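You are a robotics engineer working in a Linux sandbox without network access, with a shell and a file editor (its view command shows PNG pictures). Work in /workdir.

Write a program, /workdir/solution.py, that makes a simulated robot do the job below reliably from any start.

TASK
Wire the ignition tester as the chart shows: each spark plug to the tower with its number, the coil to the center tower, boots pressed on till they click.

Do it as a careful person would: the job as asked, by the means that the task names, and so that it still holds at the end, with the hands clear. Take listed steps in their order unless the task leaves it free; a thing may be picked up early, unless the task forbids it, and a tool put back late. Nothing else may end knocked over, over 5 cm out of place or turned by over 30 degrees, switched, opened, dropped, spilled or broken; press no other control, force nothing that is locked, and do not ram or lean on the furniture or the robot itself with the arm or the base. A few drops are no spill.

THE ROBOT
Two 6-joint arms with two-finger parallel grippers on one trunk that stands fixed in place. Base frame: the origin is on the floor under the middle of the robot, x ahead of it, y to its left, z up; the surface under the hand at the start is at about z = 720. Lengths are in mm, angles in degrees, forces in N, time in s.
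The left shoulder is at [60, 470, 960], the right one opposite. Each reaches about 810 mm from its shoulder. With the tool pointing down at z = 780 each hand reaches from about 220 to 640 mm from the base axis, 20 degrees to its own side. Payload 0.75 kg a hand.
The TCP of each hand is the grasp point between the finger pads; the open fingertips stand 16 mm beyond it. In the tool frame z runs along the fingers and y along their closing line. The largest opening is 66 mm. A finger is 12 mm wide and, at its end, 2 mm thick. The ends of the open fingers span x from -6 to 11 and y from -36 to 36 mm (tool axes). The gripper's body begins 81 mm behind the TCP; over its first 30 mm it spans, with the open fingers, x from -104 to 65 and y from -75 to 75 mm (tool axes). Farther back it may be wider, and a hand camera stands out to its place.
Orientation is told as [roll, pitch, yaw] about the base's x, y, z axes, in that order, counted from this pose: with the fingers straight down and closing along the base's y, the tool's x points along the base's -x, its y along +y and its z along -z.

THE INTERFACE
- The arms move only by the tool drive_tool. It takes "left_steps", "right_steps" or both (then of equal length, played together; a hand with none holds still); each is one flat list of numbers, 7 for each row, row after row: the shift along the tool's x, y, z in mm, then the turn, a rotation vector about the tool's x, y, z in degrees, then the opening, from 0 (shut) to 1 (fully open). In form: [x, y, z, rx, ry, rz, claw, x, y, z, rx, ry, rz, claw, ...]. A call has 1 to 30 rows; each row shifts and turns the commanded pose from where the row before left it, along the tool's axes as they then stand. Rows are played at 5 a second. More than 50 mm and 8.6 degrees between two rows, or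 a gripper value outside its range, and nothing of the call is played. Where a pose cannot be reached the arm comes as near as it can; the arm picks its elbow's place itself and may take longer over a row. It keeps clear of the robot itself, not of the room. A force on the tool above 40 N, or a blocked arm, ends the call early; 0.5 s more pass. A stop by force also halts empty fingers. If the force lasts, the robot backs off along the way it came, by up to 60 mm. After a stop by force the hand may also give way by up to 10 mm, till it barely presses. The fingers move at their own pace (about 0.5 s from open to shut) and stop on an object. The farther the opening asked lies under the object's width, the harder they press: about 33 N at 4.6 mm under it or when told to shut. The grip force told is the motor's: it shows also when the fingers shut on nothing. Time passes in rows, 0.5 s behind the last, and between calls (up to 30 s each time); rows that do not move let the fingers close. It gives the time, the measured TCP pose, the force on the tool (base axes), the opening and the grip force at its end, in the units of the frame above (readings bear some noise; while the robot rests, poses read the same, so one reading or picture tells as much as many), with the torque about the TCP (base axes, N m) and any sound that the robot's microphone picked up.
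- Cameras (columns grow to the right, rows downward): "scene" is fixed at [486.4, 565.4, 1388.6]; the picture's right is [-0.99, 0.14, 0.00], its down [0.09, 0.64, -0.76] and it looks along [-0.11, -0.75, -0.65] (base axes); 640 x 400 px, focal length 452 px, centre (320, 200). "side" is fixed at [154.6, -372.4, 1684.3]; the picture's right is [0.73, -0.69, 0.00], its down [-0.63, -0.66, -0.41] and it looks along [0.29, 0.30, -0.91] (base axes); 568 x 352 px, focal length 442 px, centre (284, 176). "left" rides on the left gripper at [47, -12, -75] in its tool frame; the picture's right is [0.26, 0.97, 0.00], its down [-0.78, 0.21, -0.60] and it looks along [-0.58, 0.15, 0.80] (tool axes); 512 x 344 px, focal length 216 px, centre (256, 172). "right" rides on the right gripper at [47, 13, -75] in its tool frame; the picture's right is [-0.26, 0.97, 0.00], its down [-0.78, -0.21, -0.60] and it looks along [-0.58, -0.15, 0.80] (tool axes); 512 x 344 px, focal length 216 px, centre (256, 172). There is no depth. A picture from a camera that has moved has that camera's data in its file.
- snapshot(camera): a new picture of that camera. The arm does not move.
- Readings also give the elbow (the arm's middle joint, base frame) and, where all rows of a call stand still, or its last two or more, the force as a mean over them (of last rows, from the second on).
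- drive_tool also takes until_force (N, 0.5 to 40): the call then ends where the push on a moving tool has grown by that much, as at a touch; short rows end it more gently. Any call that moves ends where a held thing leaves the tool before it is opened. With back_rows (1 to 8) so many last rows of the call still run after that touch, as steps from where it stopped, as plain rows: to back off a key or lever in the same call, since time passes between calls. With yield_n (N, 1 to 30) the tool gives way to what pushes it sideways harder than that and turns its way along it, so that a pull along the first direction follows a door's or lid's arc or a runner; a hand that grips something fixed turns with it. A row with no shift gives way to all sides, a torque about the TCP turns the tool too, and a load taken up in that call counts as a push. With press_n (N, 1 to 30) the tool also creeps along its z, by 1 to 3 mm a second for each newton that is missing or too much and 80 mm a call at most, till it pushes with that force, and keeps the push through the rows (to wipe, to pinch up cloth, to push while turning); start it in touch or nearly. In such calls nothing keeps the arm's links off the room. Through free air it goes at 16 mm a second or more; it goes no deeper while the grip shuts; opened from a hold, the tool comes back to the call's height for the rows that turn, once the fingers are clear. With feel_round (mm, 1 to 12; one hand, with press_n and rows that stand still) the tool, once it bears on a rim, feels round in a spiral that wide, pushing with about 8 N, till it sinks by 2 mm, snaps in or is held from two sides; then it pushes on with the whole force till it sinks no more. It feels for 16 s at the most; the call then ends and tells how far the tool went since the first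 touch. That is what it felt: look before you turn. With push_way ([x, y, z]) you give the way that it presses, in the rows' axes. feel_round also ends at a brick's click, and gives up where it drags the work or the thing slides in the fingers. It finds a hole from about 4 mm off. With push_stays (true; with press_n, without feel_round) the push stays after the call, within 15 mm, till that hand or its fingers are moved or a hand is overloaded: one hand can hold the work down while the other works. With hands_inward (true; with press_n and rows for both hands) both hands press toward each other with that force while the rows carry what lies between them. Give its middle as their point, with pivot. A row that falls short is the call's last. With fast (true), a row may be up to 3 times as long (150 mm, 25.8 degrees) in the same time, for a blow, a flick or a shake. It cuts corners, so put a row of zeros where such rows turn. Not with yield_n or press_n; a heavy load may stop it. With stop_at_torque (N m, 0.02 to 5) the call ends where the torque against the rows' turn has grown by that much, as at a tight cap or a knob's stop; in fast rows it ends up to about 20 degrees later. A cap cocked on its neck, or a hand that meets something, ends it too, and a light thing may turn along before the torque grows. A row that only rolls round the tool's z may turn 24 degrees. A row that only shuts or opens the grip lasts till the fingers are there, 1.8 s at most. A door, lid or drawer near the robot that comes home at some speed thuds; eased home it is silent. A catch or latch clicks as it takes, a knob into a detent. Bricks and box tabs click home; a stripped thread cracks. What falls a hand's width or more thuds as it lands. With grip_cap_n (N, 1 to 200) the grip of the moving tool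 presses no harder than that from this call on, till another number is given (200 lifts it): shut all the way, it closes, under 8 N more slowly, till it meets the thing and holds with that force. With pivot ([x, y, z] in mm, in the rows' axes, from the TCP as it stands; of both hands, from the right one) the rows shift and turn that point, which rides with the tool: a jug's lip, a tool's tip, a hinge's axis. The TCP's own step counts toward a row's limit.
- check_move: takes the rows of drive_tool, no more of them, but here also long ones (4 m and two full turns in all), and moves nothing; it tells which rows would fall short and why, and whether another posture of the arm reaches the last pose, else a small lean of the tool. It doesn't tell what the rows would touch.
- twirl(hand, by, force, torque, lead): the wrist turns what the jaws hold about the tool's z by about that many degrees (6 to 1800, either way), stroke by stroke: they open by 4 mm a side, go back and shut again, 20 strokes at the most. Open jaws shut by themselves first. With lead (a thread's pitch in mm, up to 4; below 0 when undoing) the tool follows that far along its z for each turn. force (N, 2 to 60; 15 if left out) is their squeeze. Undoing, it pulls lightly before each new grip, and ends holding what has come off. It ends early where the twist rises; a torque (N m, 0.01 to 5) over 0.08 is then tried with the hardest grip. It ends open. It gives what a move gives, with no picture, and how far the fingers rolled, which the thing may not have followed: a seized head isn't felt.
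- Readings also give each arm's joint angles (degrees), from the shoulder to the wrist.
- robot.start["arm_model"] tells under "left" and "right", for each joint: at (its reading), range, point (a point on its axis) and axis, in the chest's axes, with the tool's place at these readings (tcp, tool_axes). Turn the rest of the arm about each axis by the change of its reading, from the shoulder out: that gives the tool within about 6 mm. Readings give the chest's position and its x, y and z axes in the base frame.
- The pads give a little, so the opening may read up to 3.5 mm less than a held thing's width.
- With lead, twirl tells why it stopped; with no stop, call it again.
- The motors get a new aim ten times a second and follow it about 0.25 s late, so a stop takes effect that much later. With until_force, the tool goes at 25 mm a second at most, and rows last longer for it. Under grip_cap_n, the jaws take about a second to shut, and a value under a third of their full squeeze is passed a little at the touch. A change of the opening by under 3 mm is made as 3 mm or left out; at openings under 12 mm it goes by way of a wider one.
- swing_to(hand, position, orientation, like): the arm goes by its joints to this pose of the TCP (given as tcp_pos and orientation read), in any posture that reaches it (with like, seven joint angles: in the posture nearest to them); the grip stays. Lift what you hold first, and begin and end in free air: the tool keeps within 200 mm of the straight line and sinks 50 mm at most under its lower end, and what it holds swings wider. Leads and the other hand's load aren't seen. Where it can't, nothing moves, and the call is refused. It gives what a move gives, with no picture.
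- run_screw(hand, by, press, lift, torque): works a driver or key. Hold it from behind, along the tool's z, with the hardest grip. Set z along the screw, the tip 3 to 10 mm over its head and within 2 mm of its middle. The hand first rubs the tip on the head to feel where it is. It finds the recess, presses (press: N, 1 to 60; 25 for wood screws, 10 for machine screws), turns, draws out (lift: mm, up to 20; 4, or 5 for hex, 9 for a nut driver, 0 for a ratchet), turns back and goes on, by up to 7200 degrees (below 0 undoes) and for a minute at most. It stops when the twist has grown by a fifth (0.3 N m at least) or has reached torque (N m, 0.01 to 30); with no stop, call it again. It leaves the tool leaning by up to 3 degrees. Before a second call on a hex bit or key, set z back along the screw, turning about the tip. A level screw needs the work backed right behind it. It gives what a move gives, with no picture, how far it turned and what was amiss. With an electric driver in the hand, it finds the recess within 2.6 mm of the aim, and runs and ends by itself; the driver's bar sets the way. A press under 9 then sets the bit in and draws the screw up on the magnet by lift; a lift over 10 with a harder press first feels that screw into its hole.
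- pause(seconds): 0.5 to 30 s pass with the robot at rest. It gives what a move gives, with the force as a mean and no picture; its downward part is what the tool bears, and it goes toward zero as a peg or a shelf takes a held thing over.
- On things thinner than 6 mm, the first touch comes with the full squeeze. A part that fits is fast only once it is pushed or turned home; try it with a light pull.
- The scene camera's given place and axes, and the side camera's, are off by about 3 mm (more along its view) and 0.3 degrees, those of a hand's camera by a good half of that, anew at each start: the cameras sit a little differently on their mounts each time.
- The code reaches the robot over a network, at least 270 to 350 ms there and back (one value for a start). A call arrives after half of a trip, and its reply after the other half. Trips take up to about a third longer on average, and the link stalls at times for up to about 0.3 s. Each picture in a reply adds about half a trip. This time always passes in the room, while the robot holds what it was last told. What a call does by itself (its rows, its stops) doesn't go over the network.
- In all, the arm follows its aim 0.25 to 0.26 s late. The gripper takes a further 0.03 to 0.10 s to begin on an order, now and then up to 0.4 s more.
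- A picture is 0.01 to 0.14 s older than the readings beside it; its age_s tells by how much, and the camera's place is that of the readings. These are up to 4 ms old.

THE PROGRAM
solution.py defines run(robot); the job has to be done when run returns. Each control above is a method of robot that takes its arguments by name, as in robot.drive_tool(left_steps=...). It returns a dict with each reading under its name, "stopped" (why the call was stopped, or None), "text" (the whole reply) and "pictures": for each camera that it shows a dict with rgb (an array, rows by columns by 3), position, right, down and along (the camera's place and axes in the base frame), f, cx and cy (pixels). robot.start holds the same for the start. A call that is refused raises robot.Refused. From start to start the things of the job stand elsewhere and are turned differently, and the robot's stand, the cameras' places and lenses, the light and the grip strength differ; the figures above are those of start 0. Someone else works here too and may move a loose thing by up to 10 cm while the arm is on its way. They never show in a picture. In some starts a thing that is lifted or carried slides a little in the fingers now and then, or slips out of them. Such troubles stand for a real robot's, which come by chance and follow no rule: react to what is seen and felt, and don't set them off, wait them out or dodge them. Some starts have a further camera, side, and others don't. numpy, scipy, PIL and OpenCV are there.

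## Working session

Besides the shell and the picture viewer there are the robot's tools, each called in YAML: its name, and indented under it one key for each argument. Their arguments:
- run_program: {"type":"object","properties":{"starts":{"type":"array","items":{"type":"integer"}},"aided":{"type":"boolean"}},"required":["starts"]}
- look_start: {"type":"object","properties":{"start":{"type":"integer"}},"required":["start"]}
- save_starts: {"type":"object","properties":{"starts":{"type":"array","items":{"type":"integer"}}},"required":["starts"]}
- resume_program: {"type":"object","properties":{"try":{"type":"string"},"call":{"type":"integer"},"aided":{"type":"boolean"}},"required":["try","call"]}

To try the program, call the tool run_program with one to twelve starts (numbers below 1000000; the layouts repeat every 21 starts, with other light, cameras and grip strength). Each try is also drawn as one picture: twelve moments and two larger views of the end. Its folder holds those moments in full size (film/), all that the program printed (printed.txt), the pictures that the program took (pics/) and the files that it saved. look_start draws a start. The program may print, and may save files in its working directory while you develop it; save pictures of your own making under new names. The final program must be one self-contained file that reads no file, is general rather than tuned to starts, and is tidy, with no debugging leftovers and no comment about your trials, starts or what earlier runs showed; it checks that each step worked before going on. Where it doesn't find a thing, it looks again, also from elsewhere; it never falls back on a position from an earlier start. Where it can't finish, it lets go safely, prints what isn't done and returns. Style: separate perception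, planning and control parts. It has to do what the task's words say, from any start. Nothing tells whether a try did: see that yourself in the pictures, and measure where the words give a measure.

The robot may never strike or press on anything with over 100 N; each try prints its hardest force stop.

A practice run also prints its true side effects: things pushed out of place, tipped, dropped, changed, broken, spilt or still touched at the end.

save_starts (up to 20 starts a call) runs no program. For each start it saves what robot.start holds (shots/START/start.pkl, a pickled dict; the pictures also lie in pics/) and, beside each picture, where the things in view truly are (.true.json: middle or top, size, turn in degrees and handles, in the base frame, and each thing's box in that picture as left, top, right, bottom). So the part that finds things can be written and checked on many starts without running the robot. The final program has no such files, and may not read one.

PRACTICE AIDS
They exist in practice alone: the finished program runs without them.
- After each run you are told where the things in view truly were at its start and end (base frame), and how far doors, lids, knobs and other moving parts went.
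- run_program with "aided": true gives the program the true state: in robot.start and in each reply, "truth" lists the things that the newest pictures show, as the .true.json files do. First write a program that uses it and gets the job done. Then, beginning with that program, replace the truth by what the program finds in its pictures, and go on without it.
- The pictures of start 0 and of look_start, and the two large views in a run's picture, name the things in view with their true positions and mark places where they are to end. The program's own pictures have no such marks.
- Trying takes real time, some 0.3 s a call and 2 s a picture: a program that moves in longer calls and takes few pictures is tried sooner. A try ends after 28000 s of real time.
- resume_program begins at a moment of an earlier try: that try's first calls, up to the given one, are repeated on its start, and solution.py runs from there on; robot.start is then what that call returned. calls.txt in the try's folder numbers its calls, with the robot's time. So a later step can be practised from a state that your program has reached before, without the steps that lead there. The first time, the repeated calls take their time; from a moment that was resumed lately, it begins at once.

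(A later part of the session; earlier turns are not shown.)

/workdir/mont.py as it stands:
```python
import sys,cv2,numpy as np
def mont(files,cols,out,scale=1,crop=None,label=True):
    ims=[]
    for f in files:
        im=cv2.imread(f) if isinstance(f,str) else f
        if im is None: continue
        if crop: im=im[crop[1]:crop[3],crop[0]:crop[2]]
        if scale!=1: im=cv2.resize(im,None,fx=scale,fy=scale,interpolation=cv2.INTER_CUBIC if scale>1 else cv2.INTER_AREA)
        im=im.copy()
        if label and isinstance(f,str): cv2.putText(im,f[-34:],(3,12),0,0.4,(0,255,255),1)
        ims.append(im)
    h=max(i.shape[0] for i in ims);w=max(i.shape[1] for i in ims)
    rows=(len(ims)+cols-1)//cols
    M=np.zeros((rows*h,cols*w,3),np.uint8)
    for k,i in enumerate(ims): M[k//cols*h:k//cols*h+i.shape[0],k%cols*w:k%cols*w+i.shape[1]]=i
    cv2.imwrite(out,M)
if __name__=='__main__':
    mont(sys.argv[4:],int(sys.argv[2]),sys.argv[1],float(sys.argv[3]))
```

View /workdir/v/a.png

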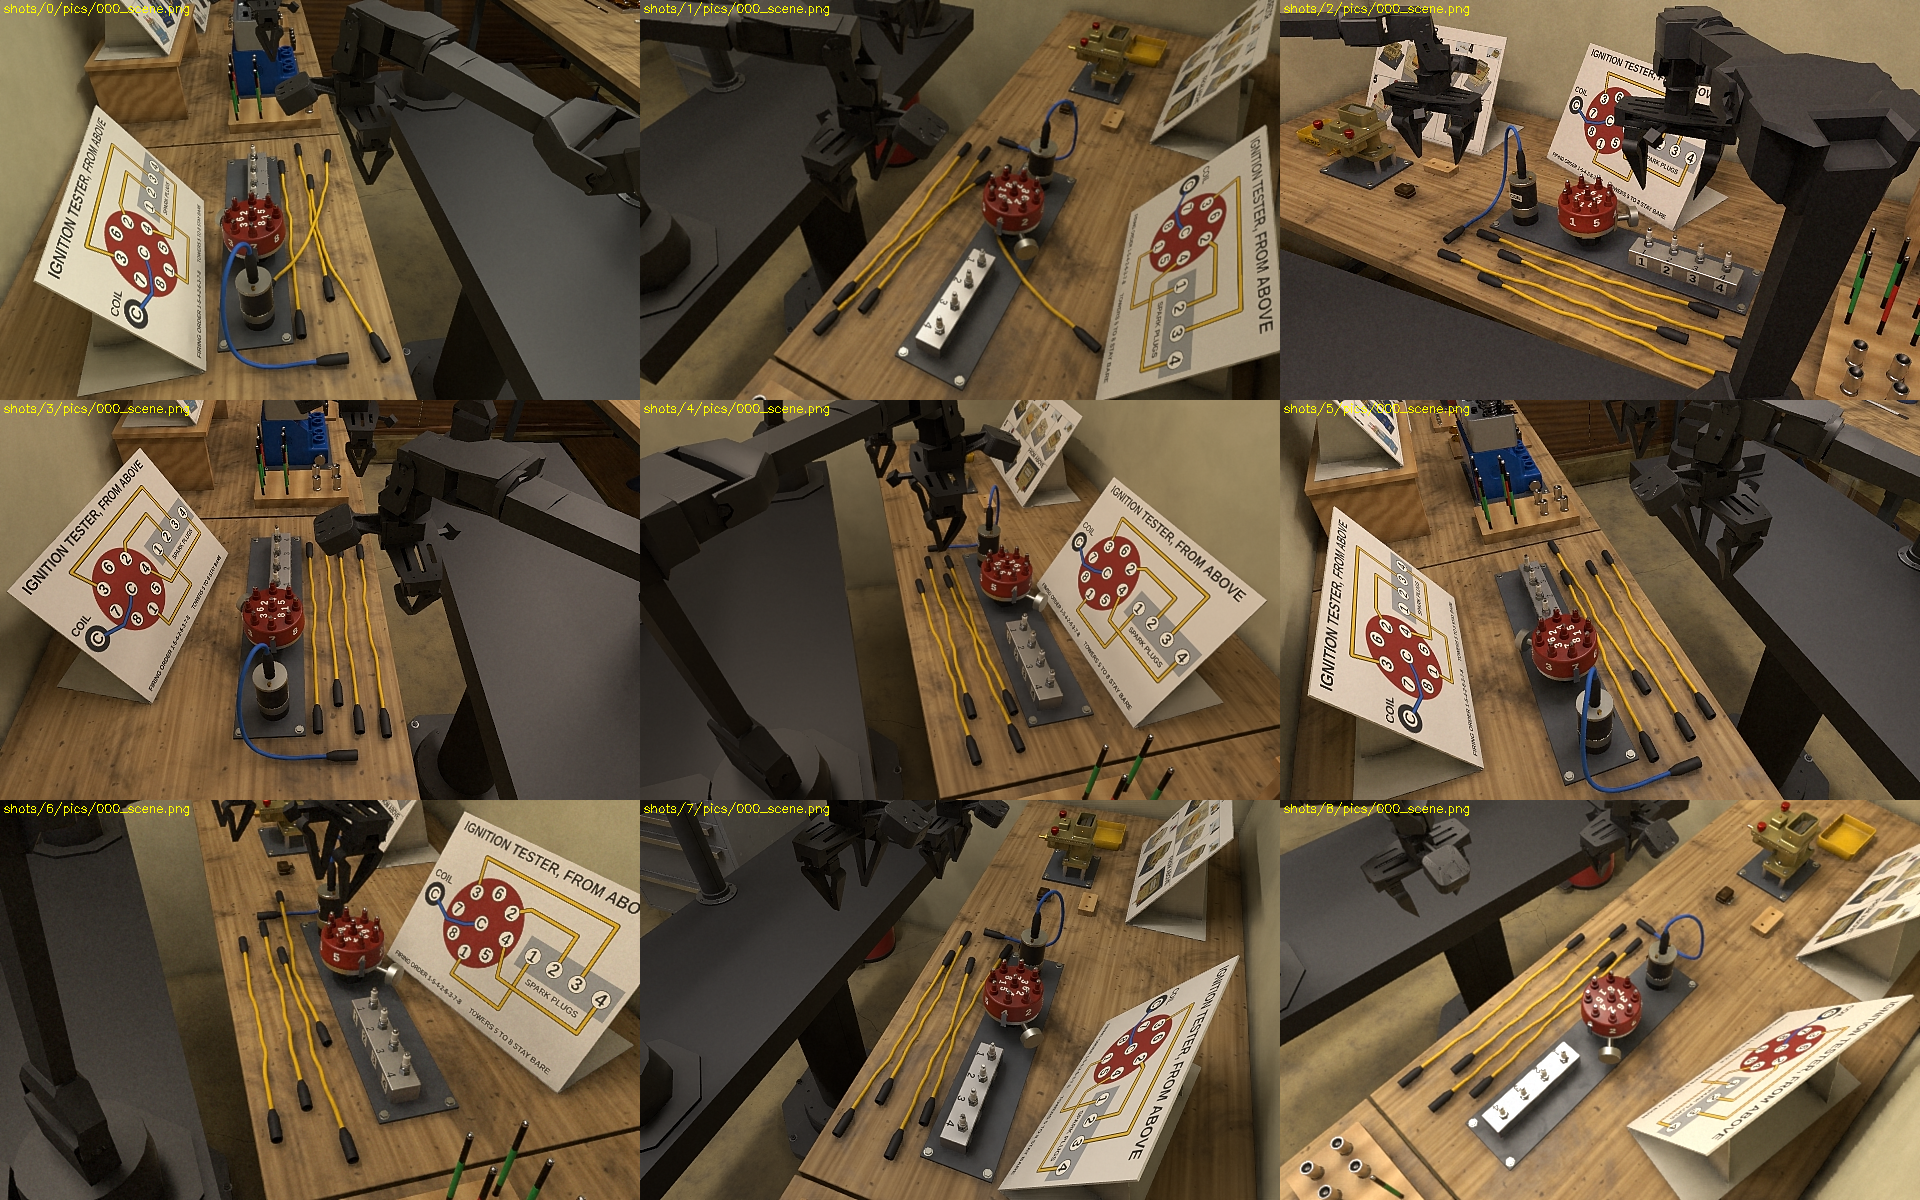

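View /workdir/v/c.png

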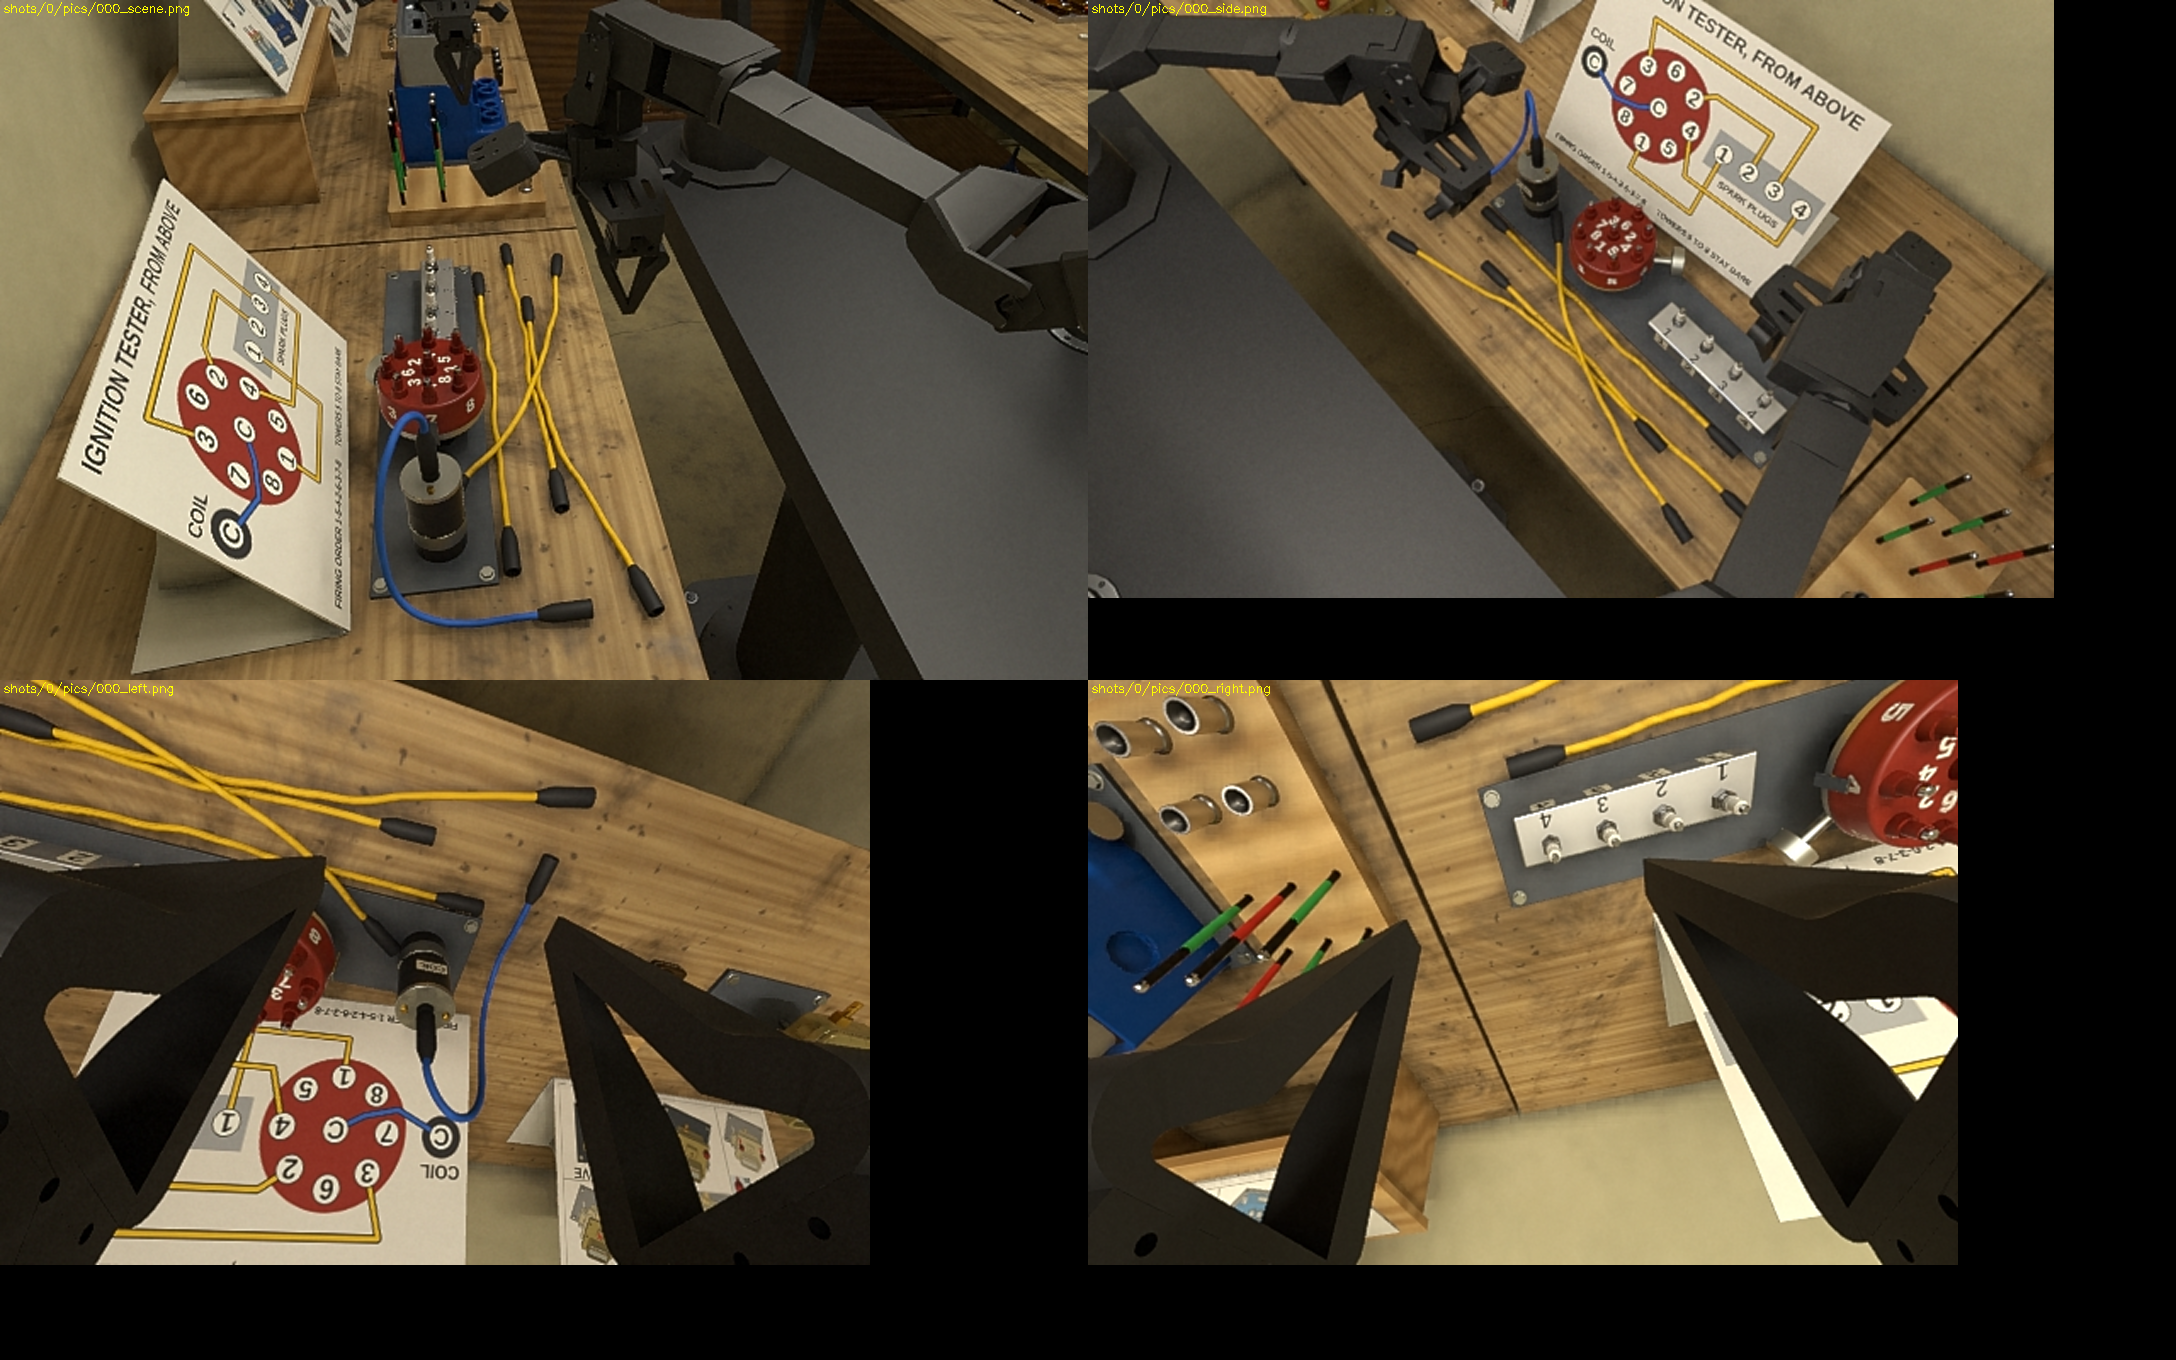

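View /workdir/v/b.png

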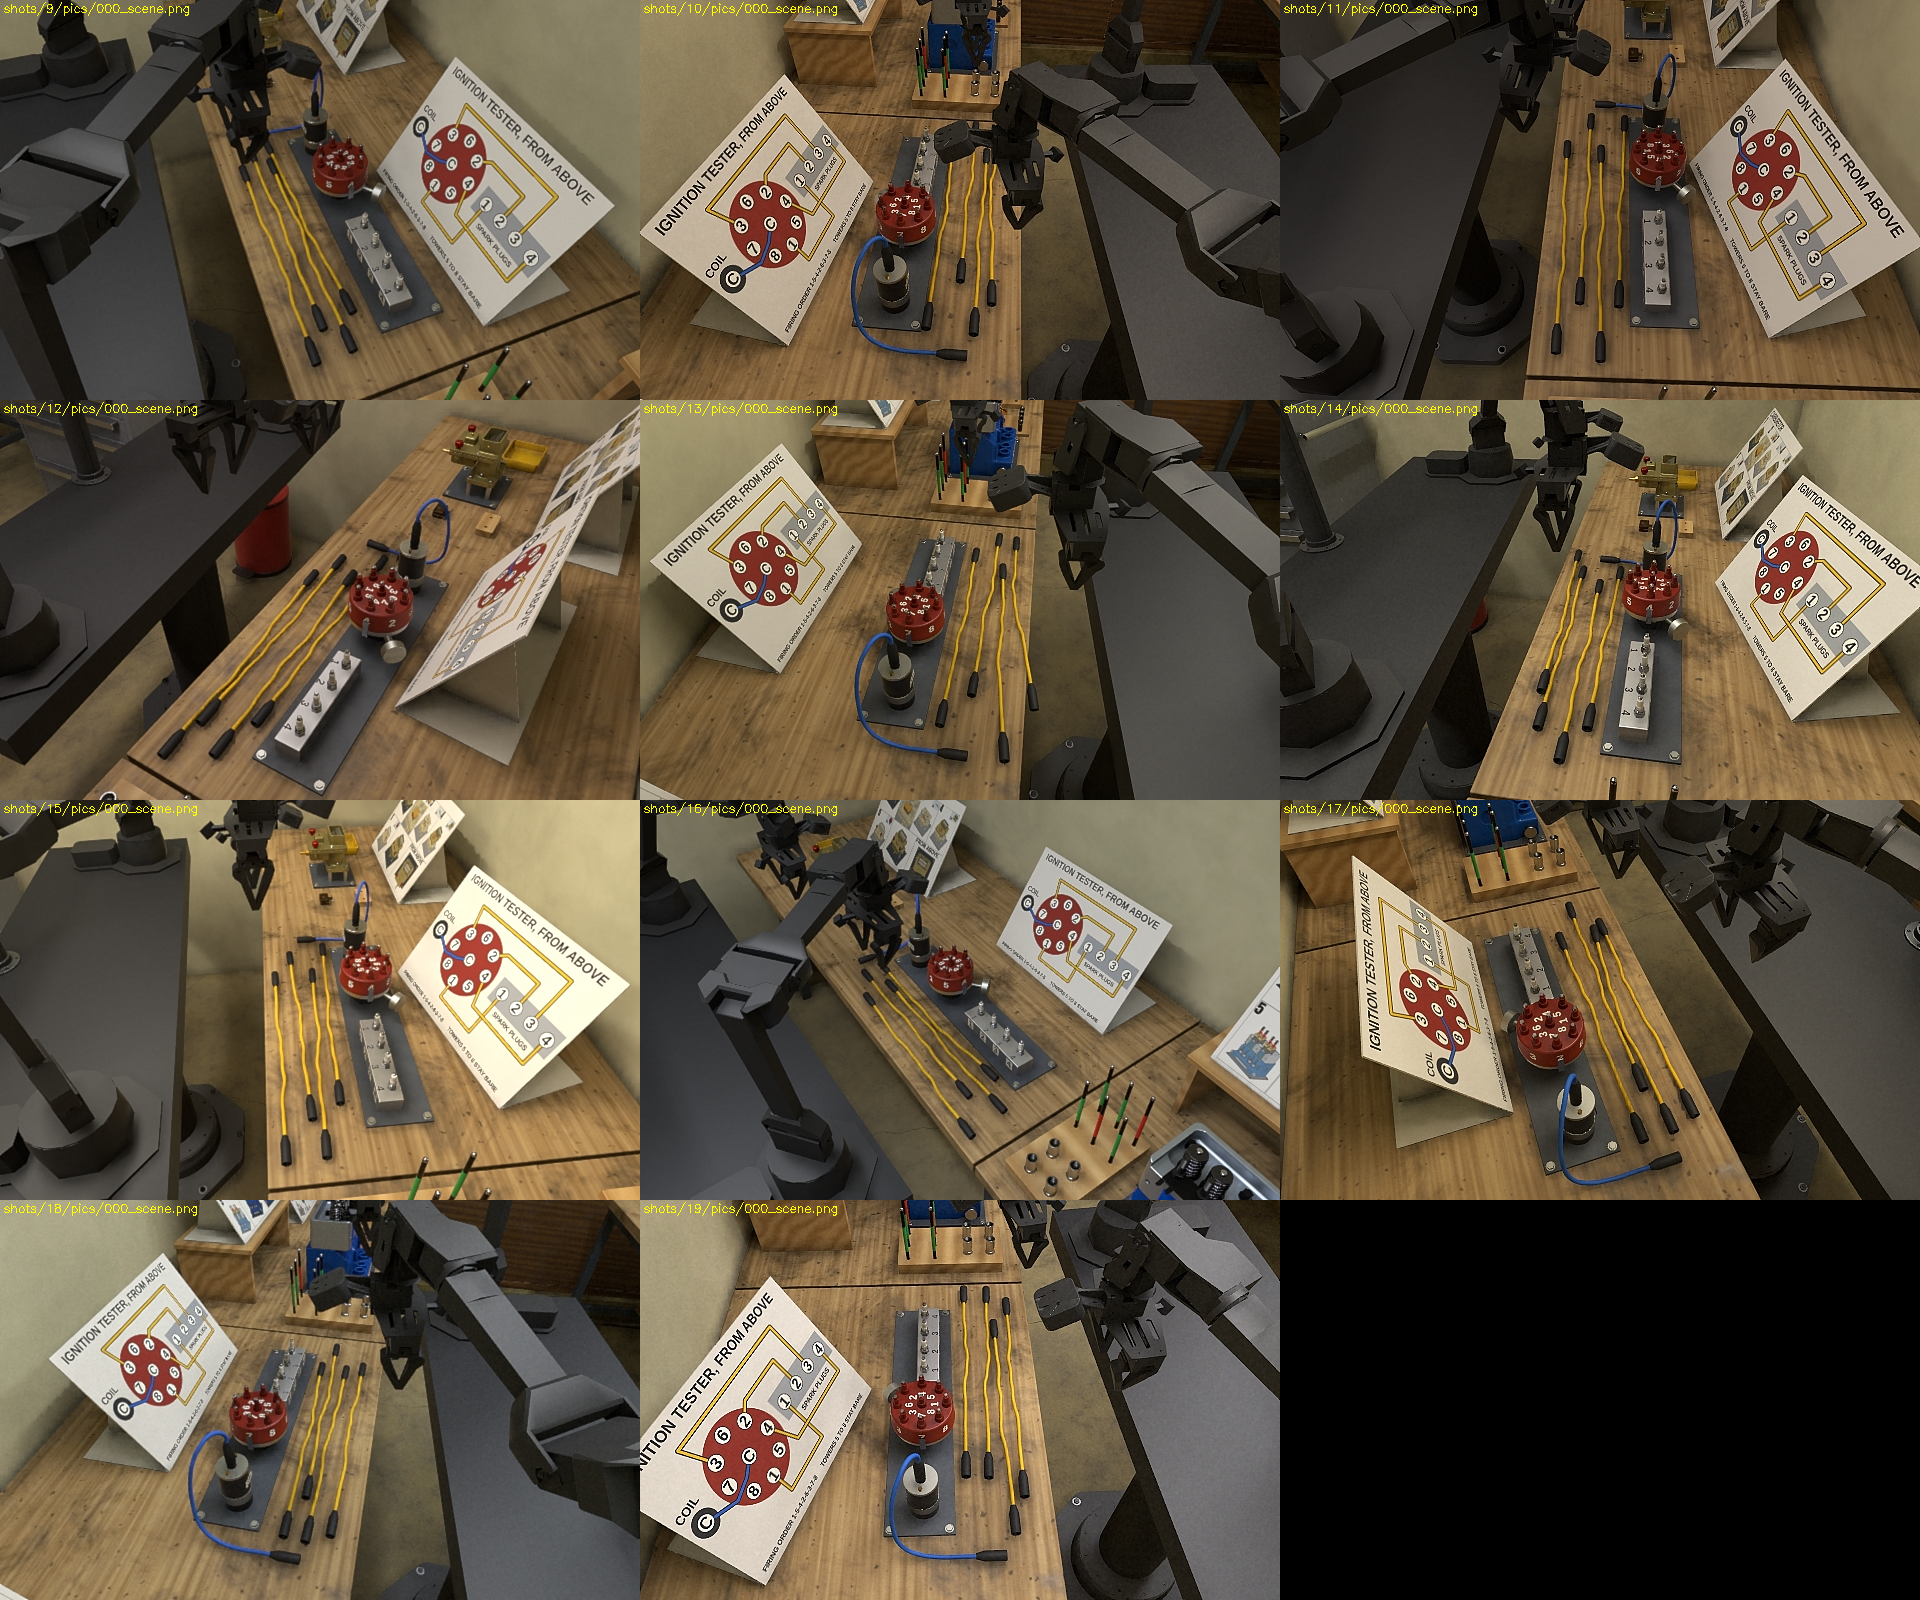

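```bash
cd /workdir; cat > dump.py <<'E'
import json,glob,pickle,numpy as np
for s in range(20):
    d=pickle.load(open(f'shots/{s}/start.pkl','rb'))
    T={}
    for f in glob.glob(f'shots/{s}/pics/*.true.json'):
        for t in json.load(open(f))['things']:
            T[(t['name'],tuple(t['centre']) if 'centre' in t else str(t))]=t
    print(s,'L',d['left_tcp_pos'],'R',d['right_tcp_pos'],'scene',np.round(d['pictures']['scene']['position']),round(d['pictures']['scene']['f']),round(d['pictures']['left']['f']),round(d['pictures']['right']['f']),d['pictures']['left']['rgb'].shape,d['chest position'],d['arm_model']['left']['point'][1])
    print('   ',[ (tuple(int(x) for x in t['centre']),int(t['yaw'])) for k,t in T.items() if k[0]=='lead boot'])
    print('   ',set(k[0] for k in T))
E
python3 dump.py
```

```text
0 L [349.4, 43.5, 1008.7] R [460.6, -358.5, 1021.3] scene [ 486.  565. 1389.] 452 216 216 (344, 512, 3) [0.1, -0.2, 959.7] [60.0, 470.0, 0.0]
    [((514, 40, 735), 138), ((337, -363, 729), -12), ((338, 177, 729), 13), ((393, -264, 729), -2), ((400, 46, 729), 1), ((407, -402, 729), 0), ((460, 114, 729), -1), ((455, -334, 729), -1), ((528, 92, 865), -91), ((416, 189, 729), -92)]
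    {'green-banded pushrod', 'lead boot', 'plug lead', 'coil lead'}
1 L [286.3, 30.9, 1037.1] R [405.5, -341.5, 1028.5] scene [ 711. -719. 1468.] 497 216 216 (344, 512, 3) [-0.1, -0.1, 959.9] [60.0, 470.0, 0.0]
    [((356, 111, 729), -5), ((319, -336, 729), -6), ((403, 115, 729), -5), ((367, -331, 729), -5), ((432, 37, 730), -28), ((322, -397, 729), -11), ((474, 73, 729), -172), ((731, -255, 729), 61), ((548, 75, 865), -95), ((442, 179, 729), -96)]
    {'green-banded pushrod', 'lead boot', 'plug lead', 'coil lead'}
2 L [345.1, 68.5, 980.9] R [325.6, -317.3, 1028.1] scene [-266. -468. 1401.] 550 216 216 (344, 512, 3) [-0.1, 0.0, 959.9] [60.0, 470.0, 0.0]
    [((345, 2, 729), -6), ((298, -443, 729), -6), ((374, 111, 729), -3), ((351, -336, 729), -3), ((417, 5, 729), -6), ((374, -441, 729), -6), ((458, 79, 729), -4), ((427, -368, 729), -4), ((541, 42, 865), -95), ((435, 146, 729), -96)]
    {'green-banded pushrod', 'lead boot', 'plug lead', 'coil lead'}
3 L [326.9, 131.9, 1019.7] R [352.0, -223.1, 1012.8] scene [ 444.  560. 1460.] 459 216 216 (344, 512, 3) [0.0, 0.1, 959.9] [60.0, 470.0, 0.0]
    [((321, 168, 729), 1), ((325, -280, 729), 1), ((366, 159, 729), 1), ((374, -289, 729), 1), ((400, 105, 729), 1), ((408, -343, 729), 1), ((438, 157, 729), 1), ((448, -291, 729), 1), ((515, 133, 865), -89), ((399, 226, 729), -90)]
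    {'green-banded pushrod', 'lead boot', 'plug lead', 'coil lead'}
4 L [285.1, 41.2, 1051.9] R [335.4, -249.4, 1069.4] scene [ 211. -792. 1419.] 455 216 216 (344, 512, 3) [-0.0, 0.0, 960.1] [60.0, 470.0, 0.0]
    [((347, 46, 729), -1), ((341, -402, 729), -1), ((388, 133, 729), -3), ((361, -314, 729), -3), ((418, 48, 729), 0), ((418, -400, 729), 0), ((439, 121, 729), -1), ((435, -327, 729), -1), ((534, 95, 865), -93), ((426, 197, 729), -95)]
    {'green-banded pushrod', 'lead boot', 'plug lead', 'coil lead'}
5 L [347.3, 60.2, 1034.8] R [351.2, -226.1, 1072.2] scene [ 666.  489. 1417.] 468 216 216 (344, 512, 3) [-0.1, 0.0, 959.9] [60.0, 470.0, 0.0]
    [((327, 96, 729), 1), ((334, -352, 729), 1), ((379, 121, 729), 1), ((385, -327, 729), 1), ((410, 11, 729), 4), ((445, -436, 729), 4), ((452, 134, 729), 0), ((451, -314, 729), 0), ((528, 94, 865), -89), ((413, 188, 729), -91)]
    {'green-banded pushrod', 'lead boot', 'plug lead', 'coil lead'}
6 L [344.7, 69.1, 980.7] R [393.1, -280.4, 1051.5] scene [ 169. -839. 1373.] 550 216 216 (344, 512, 3) [-0.0, 0.1, 960.0] [60.0, 470.0, 0.0]
    [((344, 69, 729), -9), ((275, -373, 729), -9), ((398, 108, 729), -8), ((333, -336, 729), -8), ((408, 6, 729), -6), ((361, -439, 729), -6), ((469, 221, 731), -25), ((406, -222, 729), -4), ((528, 55, 865), -96), ((425, 163, 729), -98)]
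    {'green-banded pushrod', 'lead boot', 'plug lead', 'coil lead'}
7 L [332.0, 119.1, 981.7] R [313.7, -162.3, 1095.1] scene [ 669. -605. 1456.] 465 216 216 (344, 512, 3) [-0.0, 0.1, 960.0] [60.0, 470.0, 0.0]
    [((325, 116, 729), 1), ((333, -332, 729), 1), ((333, 197, 729), 4), ((366, -250, 729), 4), ((380, 112, 729), 10), ((432, -332, 729), 5), ((439, 190, 729), -6), ((456, -256, 729), 8), ((510, 154, 865), -87), ((392, 243, 729), -89)]
    {'lead boot', 'dented float', 'plug lead', 'coil lead'}
8 L [377.6, 176.3, 982.2] R [320.7, -147.8, 1062.4] scene [ 905. -302. 1650.] 516 216 216 (344, 512, 3) [0.1, -0.0, 960.0] [60.0, 470.0, 0.0]
    [((307, 122, 729), 7), ((364, -322, 729), 7), ((346, 214, 729), 7), ((404, -230, 729), 7), ((392, 143, 729), 7), ((443, -302, 729), 7), ((400, 214, 729), 9), ((468, -229, 729), 9), ((503, 196, 865), -83), ((378, 276, 729), -84)]
    {'lead boot', 'dented float', 'plug lead', 'coil lead'}
9 L [342.3, 84.6, 1021.0] R [323.3, -142.2, 1051.8] scene [ 242. -687. 1525.] 493 216 216 (344, 512, 3) [-0.1, -0.1, 960.1] [60.0, 470.0, 0.0]
    [((356, 103, 729), 0), ((355, -345, 729), 0), ((389, 158, 729), 0), ((388, -290, 729), 0), ((422, 103, 729), 0), ((421, -345, 729), 0), ((433, 170, 729), 2), ((448, -278, 729), 2), ((537, 129, 865), -90), ((423, 224, 729), -91)]
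    {'lead boot', 'plug lead', 'coil lead'}
10 L [349.2, 44.8, 981.2] R [401.9, -346.6, 1014.7] scene [ 434.  517. 1482.] 471 216 216 (344, 512, 3) [0.0, -0.1, 960.2] [60.0, 470.0, 0.0]
    [((370, 32, 729), -3), ((332, -414, 729), -8), ((404, 92, 729), -5), ((363, -354, 729), -5), ((427, -20, 729), -5), ((387, -466, 729), -5), ((488, 80, 729), -5), ((446, -366, 729), -5), ((549, 49, 865), -95), ((444, 154, 729), -97)]
    {'green-banded pushrod', 'lead boot', 'plug lead', 'coil lead'}
11 L [343.5, 78.6, 1017.3] R [320.3, -148.5, 1047.8] scene [ 469. -679. 1538.] 474 216 216 (344, 512, 3) [-0.1, -0.0, 959.9] [60.0, 470.0, 0.0]
    [((327, 65, 729), 5), ((367, -381, 729), 5), ((373, 162, 729), 3), ((398, -285, 729), 3), ((407, 58, 729), 5), ((446, -388, 729), 5), ((455, 162, 729), 2), ((471, -285, 729), 2), ((522, 142, 865), -87), ((403, 230, 729), -88)]
    {'lead boot', 'plug lead', 'coil lead'}
12 L [346.2, 64.2, 1006.0] R [334.5, -250.2, 1091.1] scene [ 718. -793. 1447.] 526 216 216 (344, 512, 3) [0.0, 0.0, 960.0] [60.0, 470.0, 0.0]
    [((360, -23, 729), -4), ((325, -470, 729), -4), ((394, 50, 729), -6), ((347, -396, 729), -6), ((436, 9, 729), -5), ((398, -438, 729), -5), ((480, 83, 729), -6), ((430, -363, 729), -6), ((558, 36, 865), -96), ((455, 143, 729), -98)]
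    {'lead boot', 'dented float', 'plug lead', 'coil lead'}
13 L [280.9, 65.7, 1054.4] R [439.9, -341.9, 1003.7] scene [ 393.  539. 1455.] 449 216 216 (344, 512, 3) [-0.1, -0.1, 959.9] [60.0, 470.0, 0.0]
    [((293, 59, 715), -18), ((319, -386, 729), -3), ((348, 172, 729), 4), ((353, -276, 729), 1), ((407, 48, 729), -5), ((365, -398, 729), -5), ((460, 114, 729), -5), ((423, -332, 729), -5), ((541, 88, 865), -95), ((435, 192, 729), -96)]
    {'green-banded pushrod', 'lead boot', 'plug lead', 'coil lead'}
14 L [348.5, 49.7, 980.9] R [375.6, -275.4, 1024.1] scene [ 470. -869. 1328.] 459 216 216 (344, 512, 3) [0.0, -0.0, 960.0] [60.0, 470.0, 0.0]
    [((348, 162, 729), -2), ((333, -286, 729), -2), ((368, 81, 729), -3), ((341, -366, 729), -3), ((413, 22, 729), -4), ((384, -425, 729), -4), ((460, 84, 729), -5), ((422, -363, 729), -5), ((539, 48, 865), -95), ((434, 152, 729), -96)]
    {'green-banded pushrod', 'lead boot', 'plug lead', 'coil lead'}
15 L [350.0, 28.6, 980.5] R [344.8, -286.5, 1112.0] scene [ 330. -871. 1424.] 443 216 216 (344, 512, 3) [-0.0, -0.1, 959.9] [60.0, 470.0, 0.0]
    [((380, -41, 729), -5), ((343, -487, 729), -5), ((428, 34, 729), -3), ((401, -413, 729), -3), ((471, -45, 729), -8), ((413, -490, 729), -8), ((517, 55, 729), -7), ((459, -390, 729), -7), ((588, 7, 865), -95), ((483, 112, 729), -96)]
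    {'lead boot', 'dented float', 'plug lead', 'coil lead'}
16 L [284.4, 46.7, 1055.8] R [319.3, -270.0, 1067.6] scene [  -17. -1001.  1710.] 550 216 216 (344, 512, 3) [0.0, 0.1, 960.0] [60.0, 470.0, 0.0]
    [((389, -49, 729), -3), ((365, -497, 729), -3), ((429, 34, 729), -1), ((419, -414, 729), -1), ((460, -39, 729), 0), ((456, -487, 729), -1), ((482, 38, 729), -1), ((493, -410, 729), 3), ((576, 2, 865), -91), ((465, 100, 729), -93)]
    {'lead boot', 'plug lead', 'coil lead'}
17 L [283.0, 56.5, 1052.0] R [360.3, -209.7, 1007.4] scene [ 602.  428. 1502.] 499 216 216 (344, 512, 3) [0.2, -0.2, 959.9] [60.0, 470.0, 0.0]
    [((330, 115, 729), 0), ((328, -333, 729), 0), ((374, 129, 729), -1), ((350, -318, 729), -8), ((391, 41, 729), -2), ((377, -407, 729), -3), ((427, 128, 729), 0), ((425, -320, 729), 0), ((522, 98, 865), -91), ((409, 195, 729), -92)]
    {'lead boot', 'plug lead', 'coil lead', 'wiring chart'}
18 L [287.7, 13.3, 1046.7] R [332.9, -253.3, 1110.6] scene [ 348.  513. 1426.] 437 216 216 (344, 512, 3) [-0.1, 0.0, 960.0] [60.0, 470.0, 0.0]
    [((366, 75, 729), -6), ((321, -370, 729), -6), ((409, 91, 729), -6), ((363, -355, 729), -6), ((419, -1, 729), -3), ((392, -448, 729), -3), ((450, 84, 729), -3), ((425, -364, 729), -3), ((546, 40, 865), -96), ((442, 147, 729), -97)]
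    {'lead boot', 'plug lead', 'coil lead'}
19 L [285.0, 44.3, 1062.5] R [347.6, -231.4, 1037.3] scene [ 539.  458. 1604.] 530 216 216 (344, 512, 3) [-0.0, 0.1, 959.9] [60.0, 470.0, 0.0]
    [((369, 41, 729), -6), ((318, -405, 729), -6), ((398, 107, 729), -5), ((358, -340, 729), -5), ((425, -5, 729), -9), ((358, -448, 729), -9), ((467, -13, 729), -7), ((410, -457, 729), -7), ((552, 58, 865), -96), ((449, 165, 729), -97)]
    {'green-banded pushrod', 'lead boot', 'plug lead', 'coil lead'}
```

```bash
cd /workdir; cat > solution.py <<'E'
import numpy as np, time, os, pickle
from scipy.spatial.transform import Rotation as Rot
R0=np.diag([-1.,1,-1])
def Rof(rpy): return Rot.from_euler('xyz',rpy,degrees=True).as_matrix()@R0
def rows(p0,Ra,p1,Rb,g,step=30,ang=6):
    rv=Rot.from_matrix(Ra.T@Rb).as_rotvec()
    n=int(max(1,np.ceil(np.linalg.norm(p1-p0)/step),np.ceil(np.degrees(np.linalg.norm(rv))/ang)))
    out=[];R=Ra
    for i in range(n):
        out+=list(R.T@((p1-p0)/n))+list(np.degrees(rv/n))+[g]
        R=R@Rot.from_rotvec(rv/n).as_matrix()
    return [float(x) for x in out]
def run(robot):
    print(os.getcwd(), os.listdir('.'), os.path.exists('/workdir/mont.py'), [a for a in dir(robot) if a[0]!='_'])
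    st=robot.start
    def go(h,p,rpy,g=1):
        nonlocal st
        t=time.time()
        r=rows(np.array(st[h+'_tcp_pos']),Rof(st[h+'_orientation']),np.array(p,float),Rof(rpy),g)
        st=robot.drive_tool(**{h+'_steps':r})
        print(h,p,rpy,'->',st[h+'_tcp_pos'],st[h+'_orientation'],st[h+'_force'],st['stopped'],list(st['pictures']),'t',st['t'],'real',round(time.time()-t,2))
    go('left',[349,43,980],[0,0,0])
    print(st['text']); print(st.keys())
    t=time.time(); r=robot.snapshot(camera='left'); print(time.time()-t, r.keys(), r['text'])
    t=time.time(); r=robot.pause(seconds=0.5); print(time.time()-t, r.keys(), r['text'])
    t=time.time(); r=robot.check_move(left_steps=[0,0,100,0,0,0,1,-600,0,0,0,0,0,1]); print(time.time()-t, r.keys(), r['text'])
    go('left',[330,200,1000],[0,0,0])
    go('right',[460,-250,900],[0,0,0])
    go('right',[500,-170,900],[0,10,0])
    go('right',[470,-60,930],[0,10,0])
    go('right',[500,-50,950],[0,25,0])
    go('right',[440,-50,880],[0,-25,0])
    go('right',[440,-50,870],[0,-45,0])
    go('right',[440,-130,880],[0,-45,40])
    go('right',[440,-250,850],[0,-45,0])
    go('right',[420,-250,950],[0,0,0])
    t=time.time(); st=robot.swing_to(hand='right',position=[400,-300,1000],orientation=[0,0,0]); print(time.time()-t, st['text'])
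E
```

```text
(no output)
```

run_program:
  starts: [0]
  aided: true

```text
start 0: the program ran to its end; ended at 24 s after 15 calls; force stops 0; side effects: none; picture: runs/002_start0/film.png
truly, at the start (base frame, mm): plug lead middle [402.0, -151.0, 729.0]; lead boot middle [514.0, 40.0, 735.0], turned 138.0 degrees; lead boot middle [337.0, -363.0, 729.0], turned -12.0 degrees; plug lead middle [382.0, -42.0, 725.0]; lead boot middle [338.0, 177.0, 729.0], turned 13.0 degrees; lead boot middle [393.0, -264.0, 729.0], turned -2.0 degrees; plug lead middle [404.0, -178.0, 725.0]; lead boot middle [400.0, 46.0, 729.0], turned 1.0 degrees; lead boot middle [407.0, -402.0, 729.0], turned 0.0 degrees; plug lead middle [456.0, -110.0, 725.0]; lead boot middle [460.0, 114.0, 729.0], turned -1.0 degrees; lead boot middle [455.0, -334.0, 729.0], turned -1.0 degrees; coil lead middle [539.0, 157.0, 816.0]; lead boot middle [528.0, 92.0, 865.0], turned -91.0 degrees; lead boot middle [416.0, 189.0, 729.0], turned -92.0 degrees; green-banded pushrod middle [495.0, -544.0, 809.0], turned -91.0 degrees
truly, at the end (base frame, mm): plug lead middle [402.0, -151.0, 729.0]; lead boot middle [514.0, 40.0, 735.0], turned 138.0 degrees; lead boot middle [337.0, -363.0, 729.0], turned -12.0 degrees; plug lead middle [382.0, -42.0, 725.0]; lead boot middle [338.0, 177.0, 729.0], turned 13.0 degrees; lead boot middle [393.0, -264.0, 729.0], turned -2.0 degrees; plug lead middle [404.0, -178.0, 725.0]; lead boot middle [400.0, 46.0, 729.0], turned 1.0 degrees; lead boot middle [407.0, -402.0, 729.0], turned 0.0 degrees; plug lead middle [456.0, -110.0, 725.0]; lead boot middle [460.0, 114.0, 729.0], turned -1.0 degrees; lead boot middle [455.0, -334.0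, 729.0], turned -1.0 degrees; coil lead middle [539.0, 157.0, 816.0]; lead boot middle [528.0, 92.0, 865.0], turned -91.0 degrees; lead boot middle [416.0, 189.0, 729.0], turned -92.0 degrees; green-banded pushrod middle [495.0, -544.0, 809.0], turned -91.0 degrees
.4, 0.3]
right_mean force: [0.36, -0.38, 0.34]
right_wrist_torque: [-0.01, 0.06, 0.03]
right_grip_width: 66.0
right_grasp_force: 0.1
right_joint angles: [15.6, 11.9, 0.0, 82.0, -0.2, 87.0, 15.5]
right_elbow: [176.1, -438.0, 1240.9]
chest position: [0.1, -0.2, 959.7]
chest axes: [[1.0, 0.0, 0.0], [0.0, 1.0, 0.0], [0.0, 0.0, 1.0]]
0.5069479942321777 dict_keys(['stopped', 'text', 'left hand would fall short', 'truth', 'pictures']) left hand would fall short: row 2 (row 2: joint 2 at its end (1 is at the shoulder); short by 477.0 mm and 0.0 degrees; no clear posture reaches the last pose from here)
left [330, 200, 1000] [0, 0, 0] -> [329.5, 198.6, 1004.9] [-0.9, -0.3, 0.1] [8.3, -9.1, 2.4] None [] t 5.3 real 1.53
right [460, -250, 900] [0, 0, 0] -> [460.6, -250.6, 902.9] [-0.2, -0.1, 0.1] [-0.6, -0.4, 2.7] None [] t 7.4 real 1.54
right [500, -170, 900] [0, 10, 0] -> [500.6, -170.2, 897.3] [-0.3, 9.8, -0.2] [-18.0, -11.3, -2.6] None [] t 8.9 real 1.06
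right [470, -60, 930] [0, 10, 0] -> [482.5, -102.5, 921.7] [0.3, 9.4, 0.1] [-3.4, -1.4, 2.4] None [] t 10.5 real 1.1
right [500, -50, 950] [0, 25, 0] -> [482.5, -103.9, 919.4] [0.1, 9.8, -0.1] [1.9, 1.2, 4.1] None [] t 11.5 real 0.76
right [440, -50, 880] [0, -25, 0] -> [437.3, -51.6, 864.7] [-1.4, -23.8, 0.6] [10.4, 16.4, -3.4] None [] t 13.6 real 1.32
right [440, -50, 870] [0, -45, 0] -> [441.3, -51.3, 871.0] [0.1, -45.4, -0.5] [7.7, 15.1, -4.8] None [] t 15.2 real 1.04
right [440, -130, 880] [0, -45, 40] -> [441.5, -127.2, 882.9] [-0.1, -45.6, 39.2] [8.2, 9.2, -6.8] None [] t 17.5 real 1.52
right [440, -250, 850] [0, -45, 0] -> [440.8, -247.1, 854.6] [1.8, -45.1, -0.8] [3.3, 1.9, -2.9] None [] t 20.0 real 1.71
right [420, -250, 950] [0, 0, 0] -> [416.6, -252.3, 950.8] [-0.2, -0.3, -0.1] [-9.5, -6.4, -3.1] None [] t 22.5 real 1.8
0.8846969604492188 t: 23.7
left_tcp_pos: [329.0, 199.3, 1004.3]
left_orientation: [-0.8, -0.3, 0.1]
left_force: [9.7, -10.1, 1.9]
left_wrist_torque: [0.13, 0.29, 0.04]
left_grip_width: 66.0
left_grasp_force: 0.1
left_joint angles: [45.0, 4.6, 0.0, 95.1, 0.4, 79.6, 45.0]
left_elbow: [119.0, 411.0, 1254.1]
right_tcp_pos: [402.1, -299.4, 990.5]
right_orientation: [-0.5, 0.8, -0.1]
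right_force: [10.5, 6.2, -0.4]
right_wrist_torque: [0.07, -0.29, 0.03]
right_grip_width: 66.0
right_grasp_force: 0.2
right_joint angles: [26.5, 6.3, 0.0, 95.6, -0.1, 79.1, 26.6]
right_elbow: [141.9, -429.0, 1252.1]
chest position: [0.1, -0.2, 959.7]
chest axes: [[1.0, 0.0, 0.0], [0.0, 1.0, 0.0], [0.0, 0.0, 1.0]]
```

```bash
cd /workdir; ls -R runs | head -60; head -c 5000 runs/002_start0/printed.txt; cat runs/002_start0/calls.txt | cut -c1-200
```

```text
runs:
002_start0

runs/002_start0:
calls.txt
film
film.png
pics
printed.txt
solution.py

runs/002_start0/film:
00_0s.png
01_0s.png
02_5s.png
03_5s.png
04_10s.png
05_10s.png
06_17s.png
07_17s.png
08_23s.png
09_23s.png
10_24s.png
11_24s.png

runs/002_start0/pics:
000_left.json
000_left.png
000_right.json
000_right.png
000_scene.json
000_scene.png
000_side.json
000_side.png
002_left.json
002_left.png
/workdir/runs/002_start0 ['.link', 'solution.py', 'printed.txt', 'pics'] True ['Refused', 'start']
left [349, 43, 980] [0, 0, 0] -> [349.2, 43.4, 970.0] [0.9, 0.7, 0.1] [13.0, -18.9, 1.6] None [] t 1.1 real 1.16
t: 1.1
left_tcp_pos: [349.2, 43.4, 970.0]
left_orientation: [0.9, 0.7, 0.1]
left_force: [13.0, -18.9, 1.6]
left_wrist_torque: [0.14, 0.25, -0.02]
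left_grip_width: 66.0
left_grasp_force: 0.0
left_joint angles: [55.8, 34.7, 0.0, 55.9, 0.1, 90.6, 55.9]
left_elbow: [182.9, 288.1, 1173.0]
right_tcp_pos: [460.8, -358.3, 1021.3]
right_orientation: [-0.4, 0.8, 0.1]
right_force: [0.7, -0.1, 1.3]
right_wrist_torque: [0.01, -0.01, 0.0]
right_grip_width: 66.0
right_grasp_force: 0.1
right_joint angles: [15.6, 11.9, 0.0, 82.0, -0.2, 87.0, 15.5]
right_elbow: [176.1, -438.0, 1240.9]
left joints allow a turn about the tool's z of: [230.0, -120.0]
chest position: [0.1, -0.2, 959.7]
chest axes: [[1.0, 0.0, 0.0], [0.0, 1.0, 0.0], [0.0, 0.0, 1.0]]
dict_keys(['stopped', 'text', 't', 'left_tcp_pos', 'left_orientation', 'left_force', 'left_wrist_torque', 'left_grip_width', 'left_grasp_force', 'left_joint angles', 'left_elbow', 'right_tcp_pos', 'right_orientation', 'right_force', 'right_wrist_torque', 'right_grip_width', 'right_grasp_force', 'right_joint angles', 'right_elbow', "left joints allow a turn about the tool's z of", 'chest position', 'chest axes', 'truth', 'pictures'])
0.7780351638793945 dict_keys(['stopped', 'text', 'taken', 'truth', 'pictures']) taken
1.6674087047576904 dict_keys(['stopped', 'text', 't', 'left_tcp_pos', 'left_orientation', 'left_force', 'left_mean force', 'left_wrist_torque', 'left_grip_width', 'left_grasp_force', 'left_joint angles', 'left_elbow', 'right_tcp_pos', 'right_orientation', 'right_force', 'right_mean force', 'right_wrist_torque', 'right_grip_width', 'right_grasp_force', 'right_joint angles', 'right_elbow', 'chest position', 'chest axes', 'truth', 'pictures']) t: 2.9
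left_tcp_pos: [349.2, 43.3, 970.2]
left_orientation: [0.8, 0.6, 0.1]
left_force: [14.1, -19.7, 3.6]
left_mean force: [13.13, -19.66, 2.73]
left_wrist_torque: [0.16, 0.26, -0.02]
left_grip_width: 66.0
left_grasp_force: 0.1
left_joint angles: [55.8, 34.6, 0.0, 56.0, 0.1, 90.4, 55.9]
left_elbow: [183.2, 288.9, 1173.0]
right_tcp_pos: [460.8, -358.3, 1021.3]
right_orientation: [-0.4, 0.8, 0.1]
right_force: [1.2, 0.4, 0.3]
right_mean force: [0.36, -0.38, 0.34]
right_wrist_torque: [-0.01, 0.06, 0.03]
right_grip_width: 66.0
right_grasp_force: 0.1
right_joint angles: [15.6, 11.9, 0.0, 82.0, -0.2, 87.0, 15.5]
right_elbow: [176.1, -438.0, 1240.9]
chest position: [0.1, -0.2, 959.7]
chest axes: [[1.0, 0.0, 0.0], [0.0, 1.0, 0.0], [0.0, 0.0, 1.0]]
0.5069479942321777 dict_keys(['stopped', 'text', 'left hand would fall short', 'truth', 'pictures']) left hand would fall short: row 2 (row 2: joint 2 at its end (1 is at the shoulder); short by 477.0 mm and 0.0 degrees; no clear posture reaches the last pose from here)
left [330, 200, 1000] [0, 0, 0] -> [329.5, 198.6, 1004.9] [-0.9, -0.3, 0.1] [8.3, -9.1, 2.4] None [] t 5.3 real 1.53
right [460, -250, 900] [0, 0, 0] -> [460.6, -250.6, 902.9] [-0.2, -0.1, 0.1] [-0.6, -0.4, 2.7] None [] t 7.4 real 1.54
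right [500, -170, 900] [0, 10, 0] -> [500.6, -170.2, 897.3] [-0.3, 9.8, -0.2] [-18.0, -11.3, -2.6] None [] t 8.9 real 1.06
right [470, -60, 930] [0, 10, 0] -> [482.5, -102.5, 921.7] [0.3, 9.4, 0.1] [-3.4, -1.4, 2.4] None [] t 10.5 real 1.1
right [500, -50, 950] [0, 25, 0] -> [482.5, -103.9, 919.4] [0.1, 9.8, -0.1] [1.9, 1.2, 4.1] None [] t 11.5 real 0.76
right [440, -50, 880] [0, -25, 0] -> [437.3, -51.6, 864.7] [-1.4, -23.8, 0.6] [10.4, 16.4, -3.4] None [] t 13.6 real 1.32
right [440, -50, 870] [0, -45, 0] -> [441.3, -51.3, 871.0] [0.1, -45.4, -0.5] [7.7, 15.1, -4.8] None [] t 15.2 real 1.04
right [440, -130, 880] [0, -45, 40] -> [441.5, -127.2, 882.9] [-0.1, -45.6, 39.2] [8.2, 9.2, -6.8] None [] t 17.5 real 1.52
right [440, -250, 850] [0, -45, 0] -> [440.8, -247.1, 854.6] [1.8, -45.1, -0.8] [3.3, 1.9, -2.9] None [] t 20.0 real 1.71
right [420, -250, 950] [0, 0, 0] -> [416.6, -252.3, 950.8] [-0.2, -0.3, -0.1] [-9.5, -6.4, -3.1] None [] t 22.5 real 1.8
0.8846969604492188 t: 23.7
left_tcp_pos: [329.0, 199.3, 1004.3]
left_orientation: [-0.8, -0.3, 0.1]
left_force: [9.7, -10.1, 1.9]
left_wrist_torque: [0.13, 0.29, 0.04]
left_grip_width: 66.0
left_grasp_force: 0.1
left_joint angles: [45.0, 4.6, 0.0, 95.1, 0.4, 79.6, 45.0]
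left_elbow: [119.0, 411.0, 1254.1]
right_tcp_pos: [402.1, -299.4, 990.5]
right_orientation: [-0.5, 0.8, -0.1]
right_force: [10.5, 6.2, -0.4]
right_wrist_torque: [0.07, -0.29, 0.03]
right_grip_width: 66.0
right_grasp_force: 0.2
right_joint angles: [26.5, 6.3, 0.0, 95.6, -0.1, 79.1, 26.6]
right_elbow: [141.9, -429.0, 1252.1]
chest position: [0.1, -0.2, 959.7]
chest axes: [[1.0, 0.0, 0.0], [0.0, 1.0, 0.0], [0.0, 0.0, 1.0]]
1 1.1 s drive_tool
2 1.4 s snapshot
3 2.9 s pause
4 3.2 s check_move
5 5.3 s drive_tool
6 7.4 s drive_tool
7 8.9 s drive_tool
8 10.5 s drive_tool
9 11.5 s drive_tool
10 13.6 s drive_tool
11 15.2 s drive_tool
12 17.5 s drive_tool
13 20.0 s drive_tool
14 22.5 s drive_tool
15 23.7 s swing_to
```

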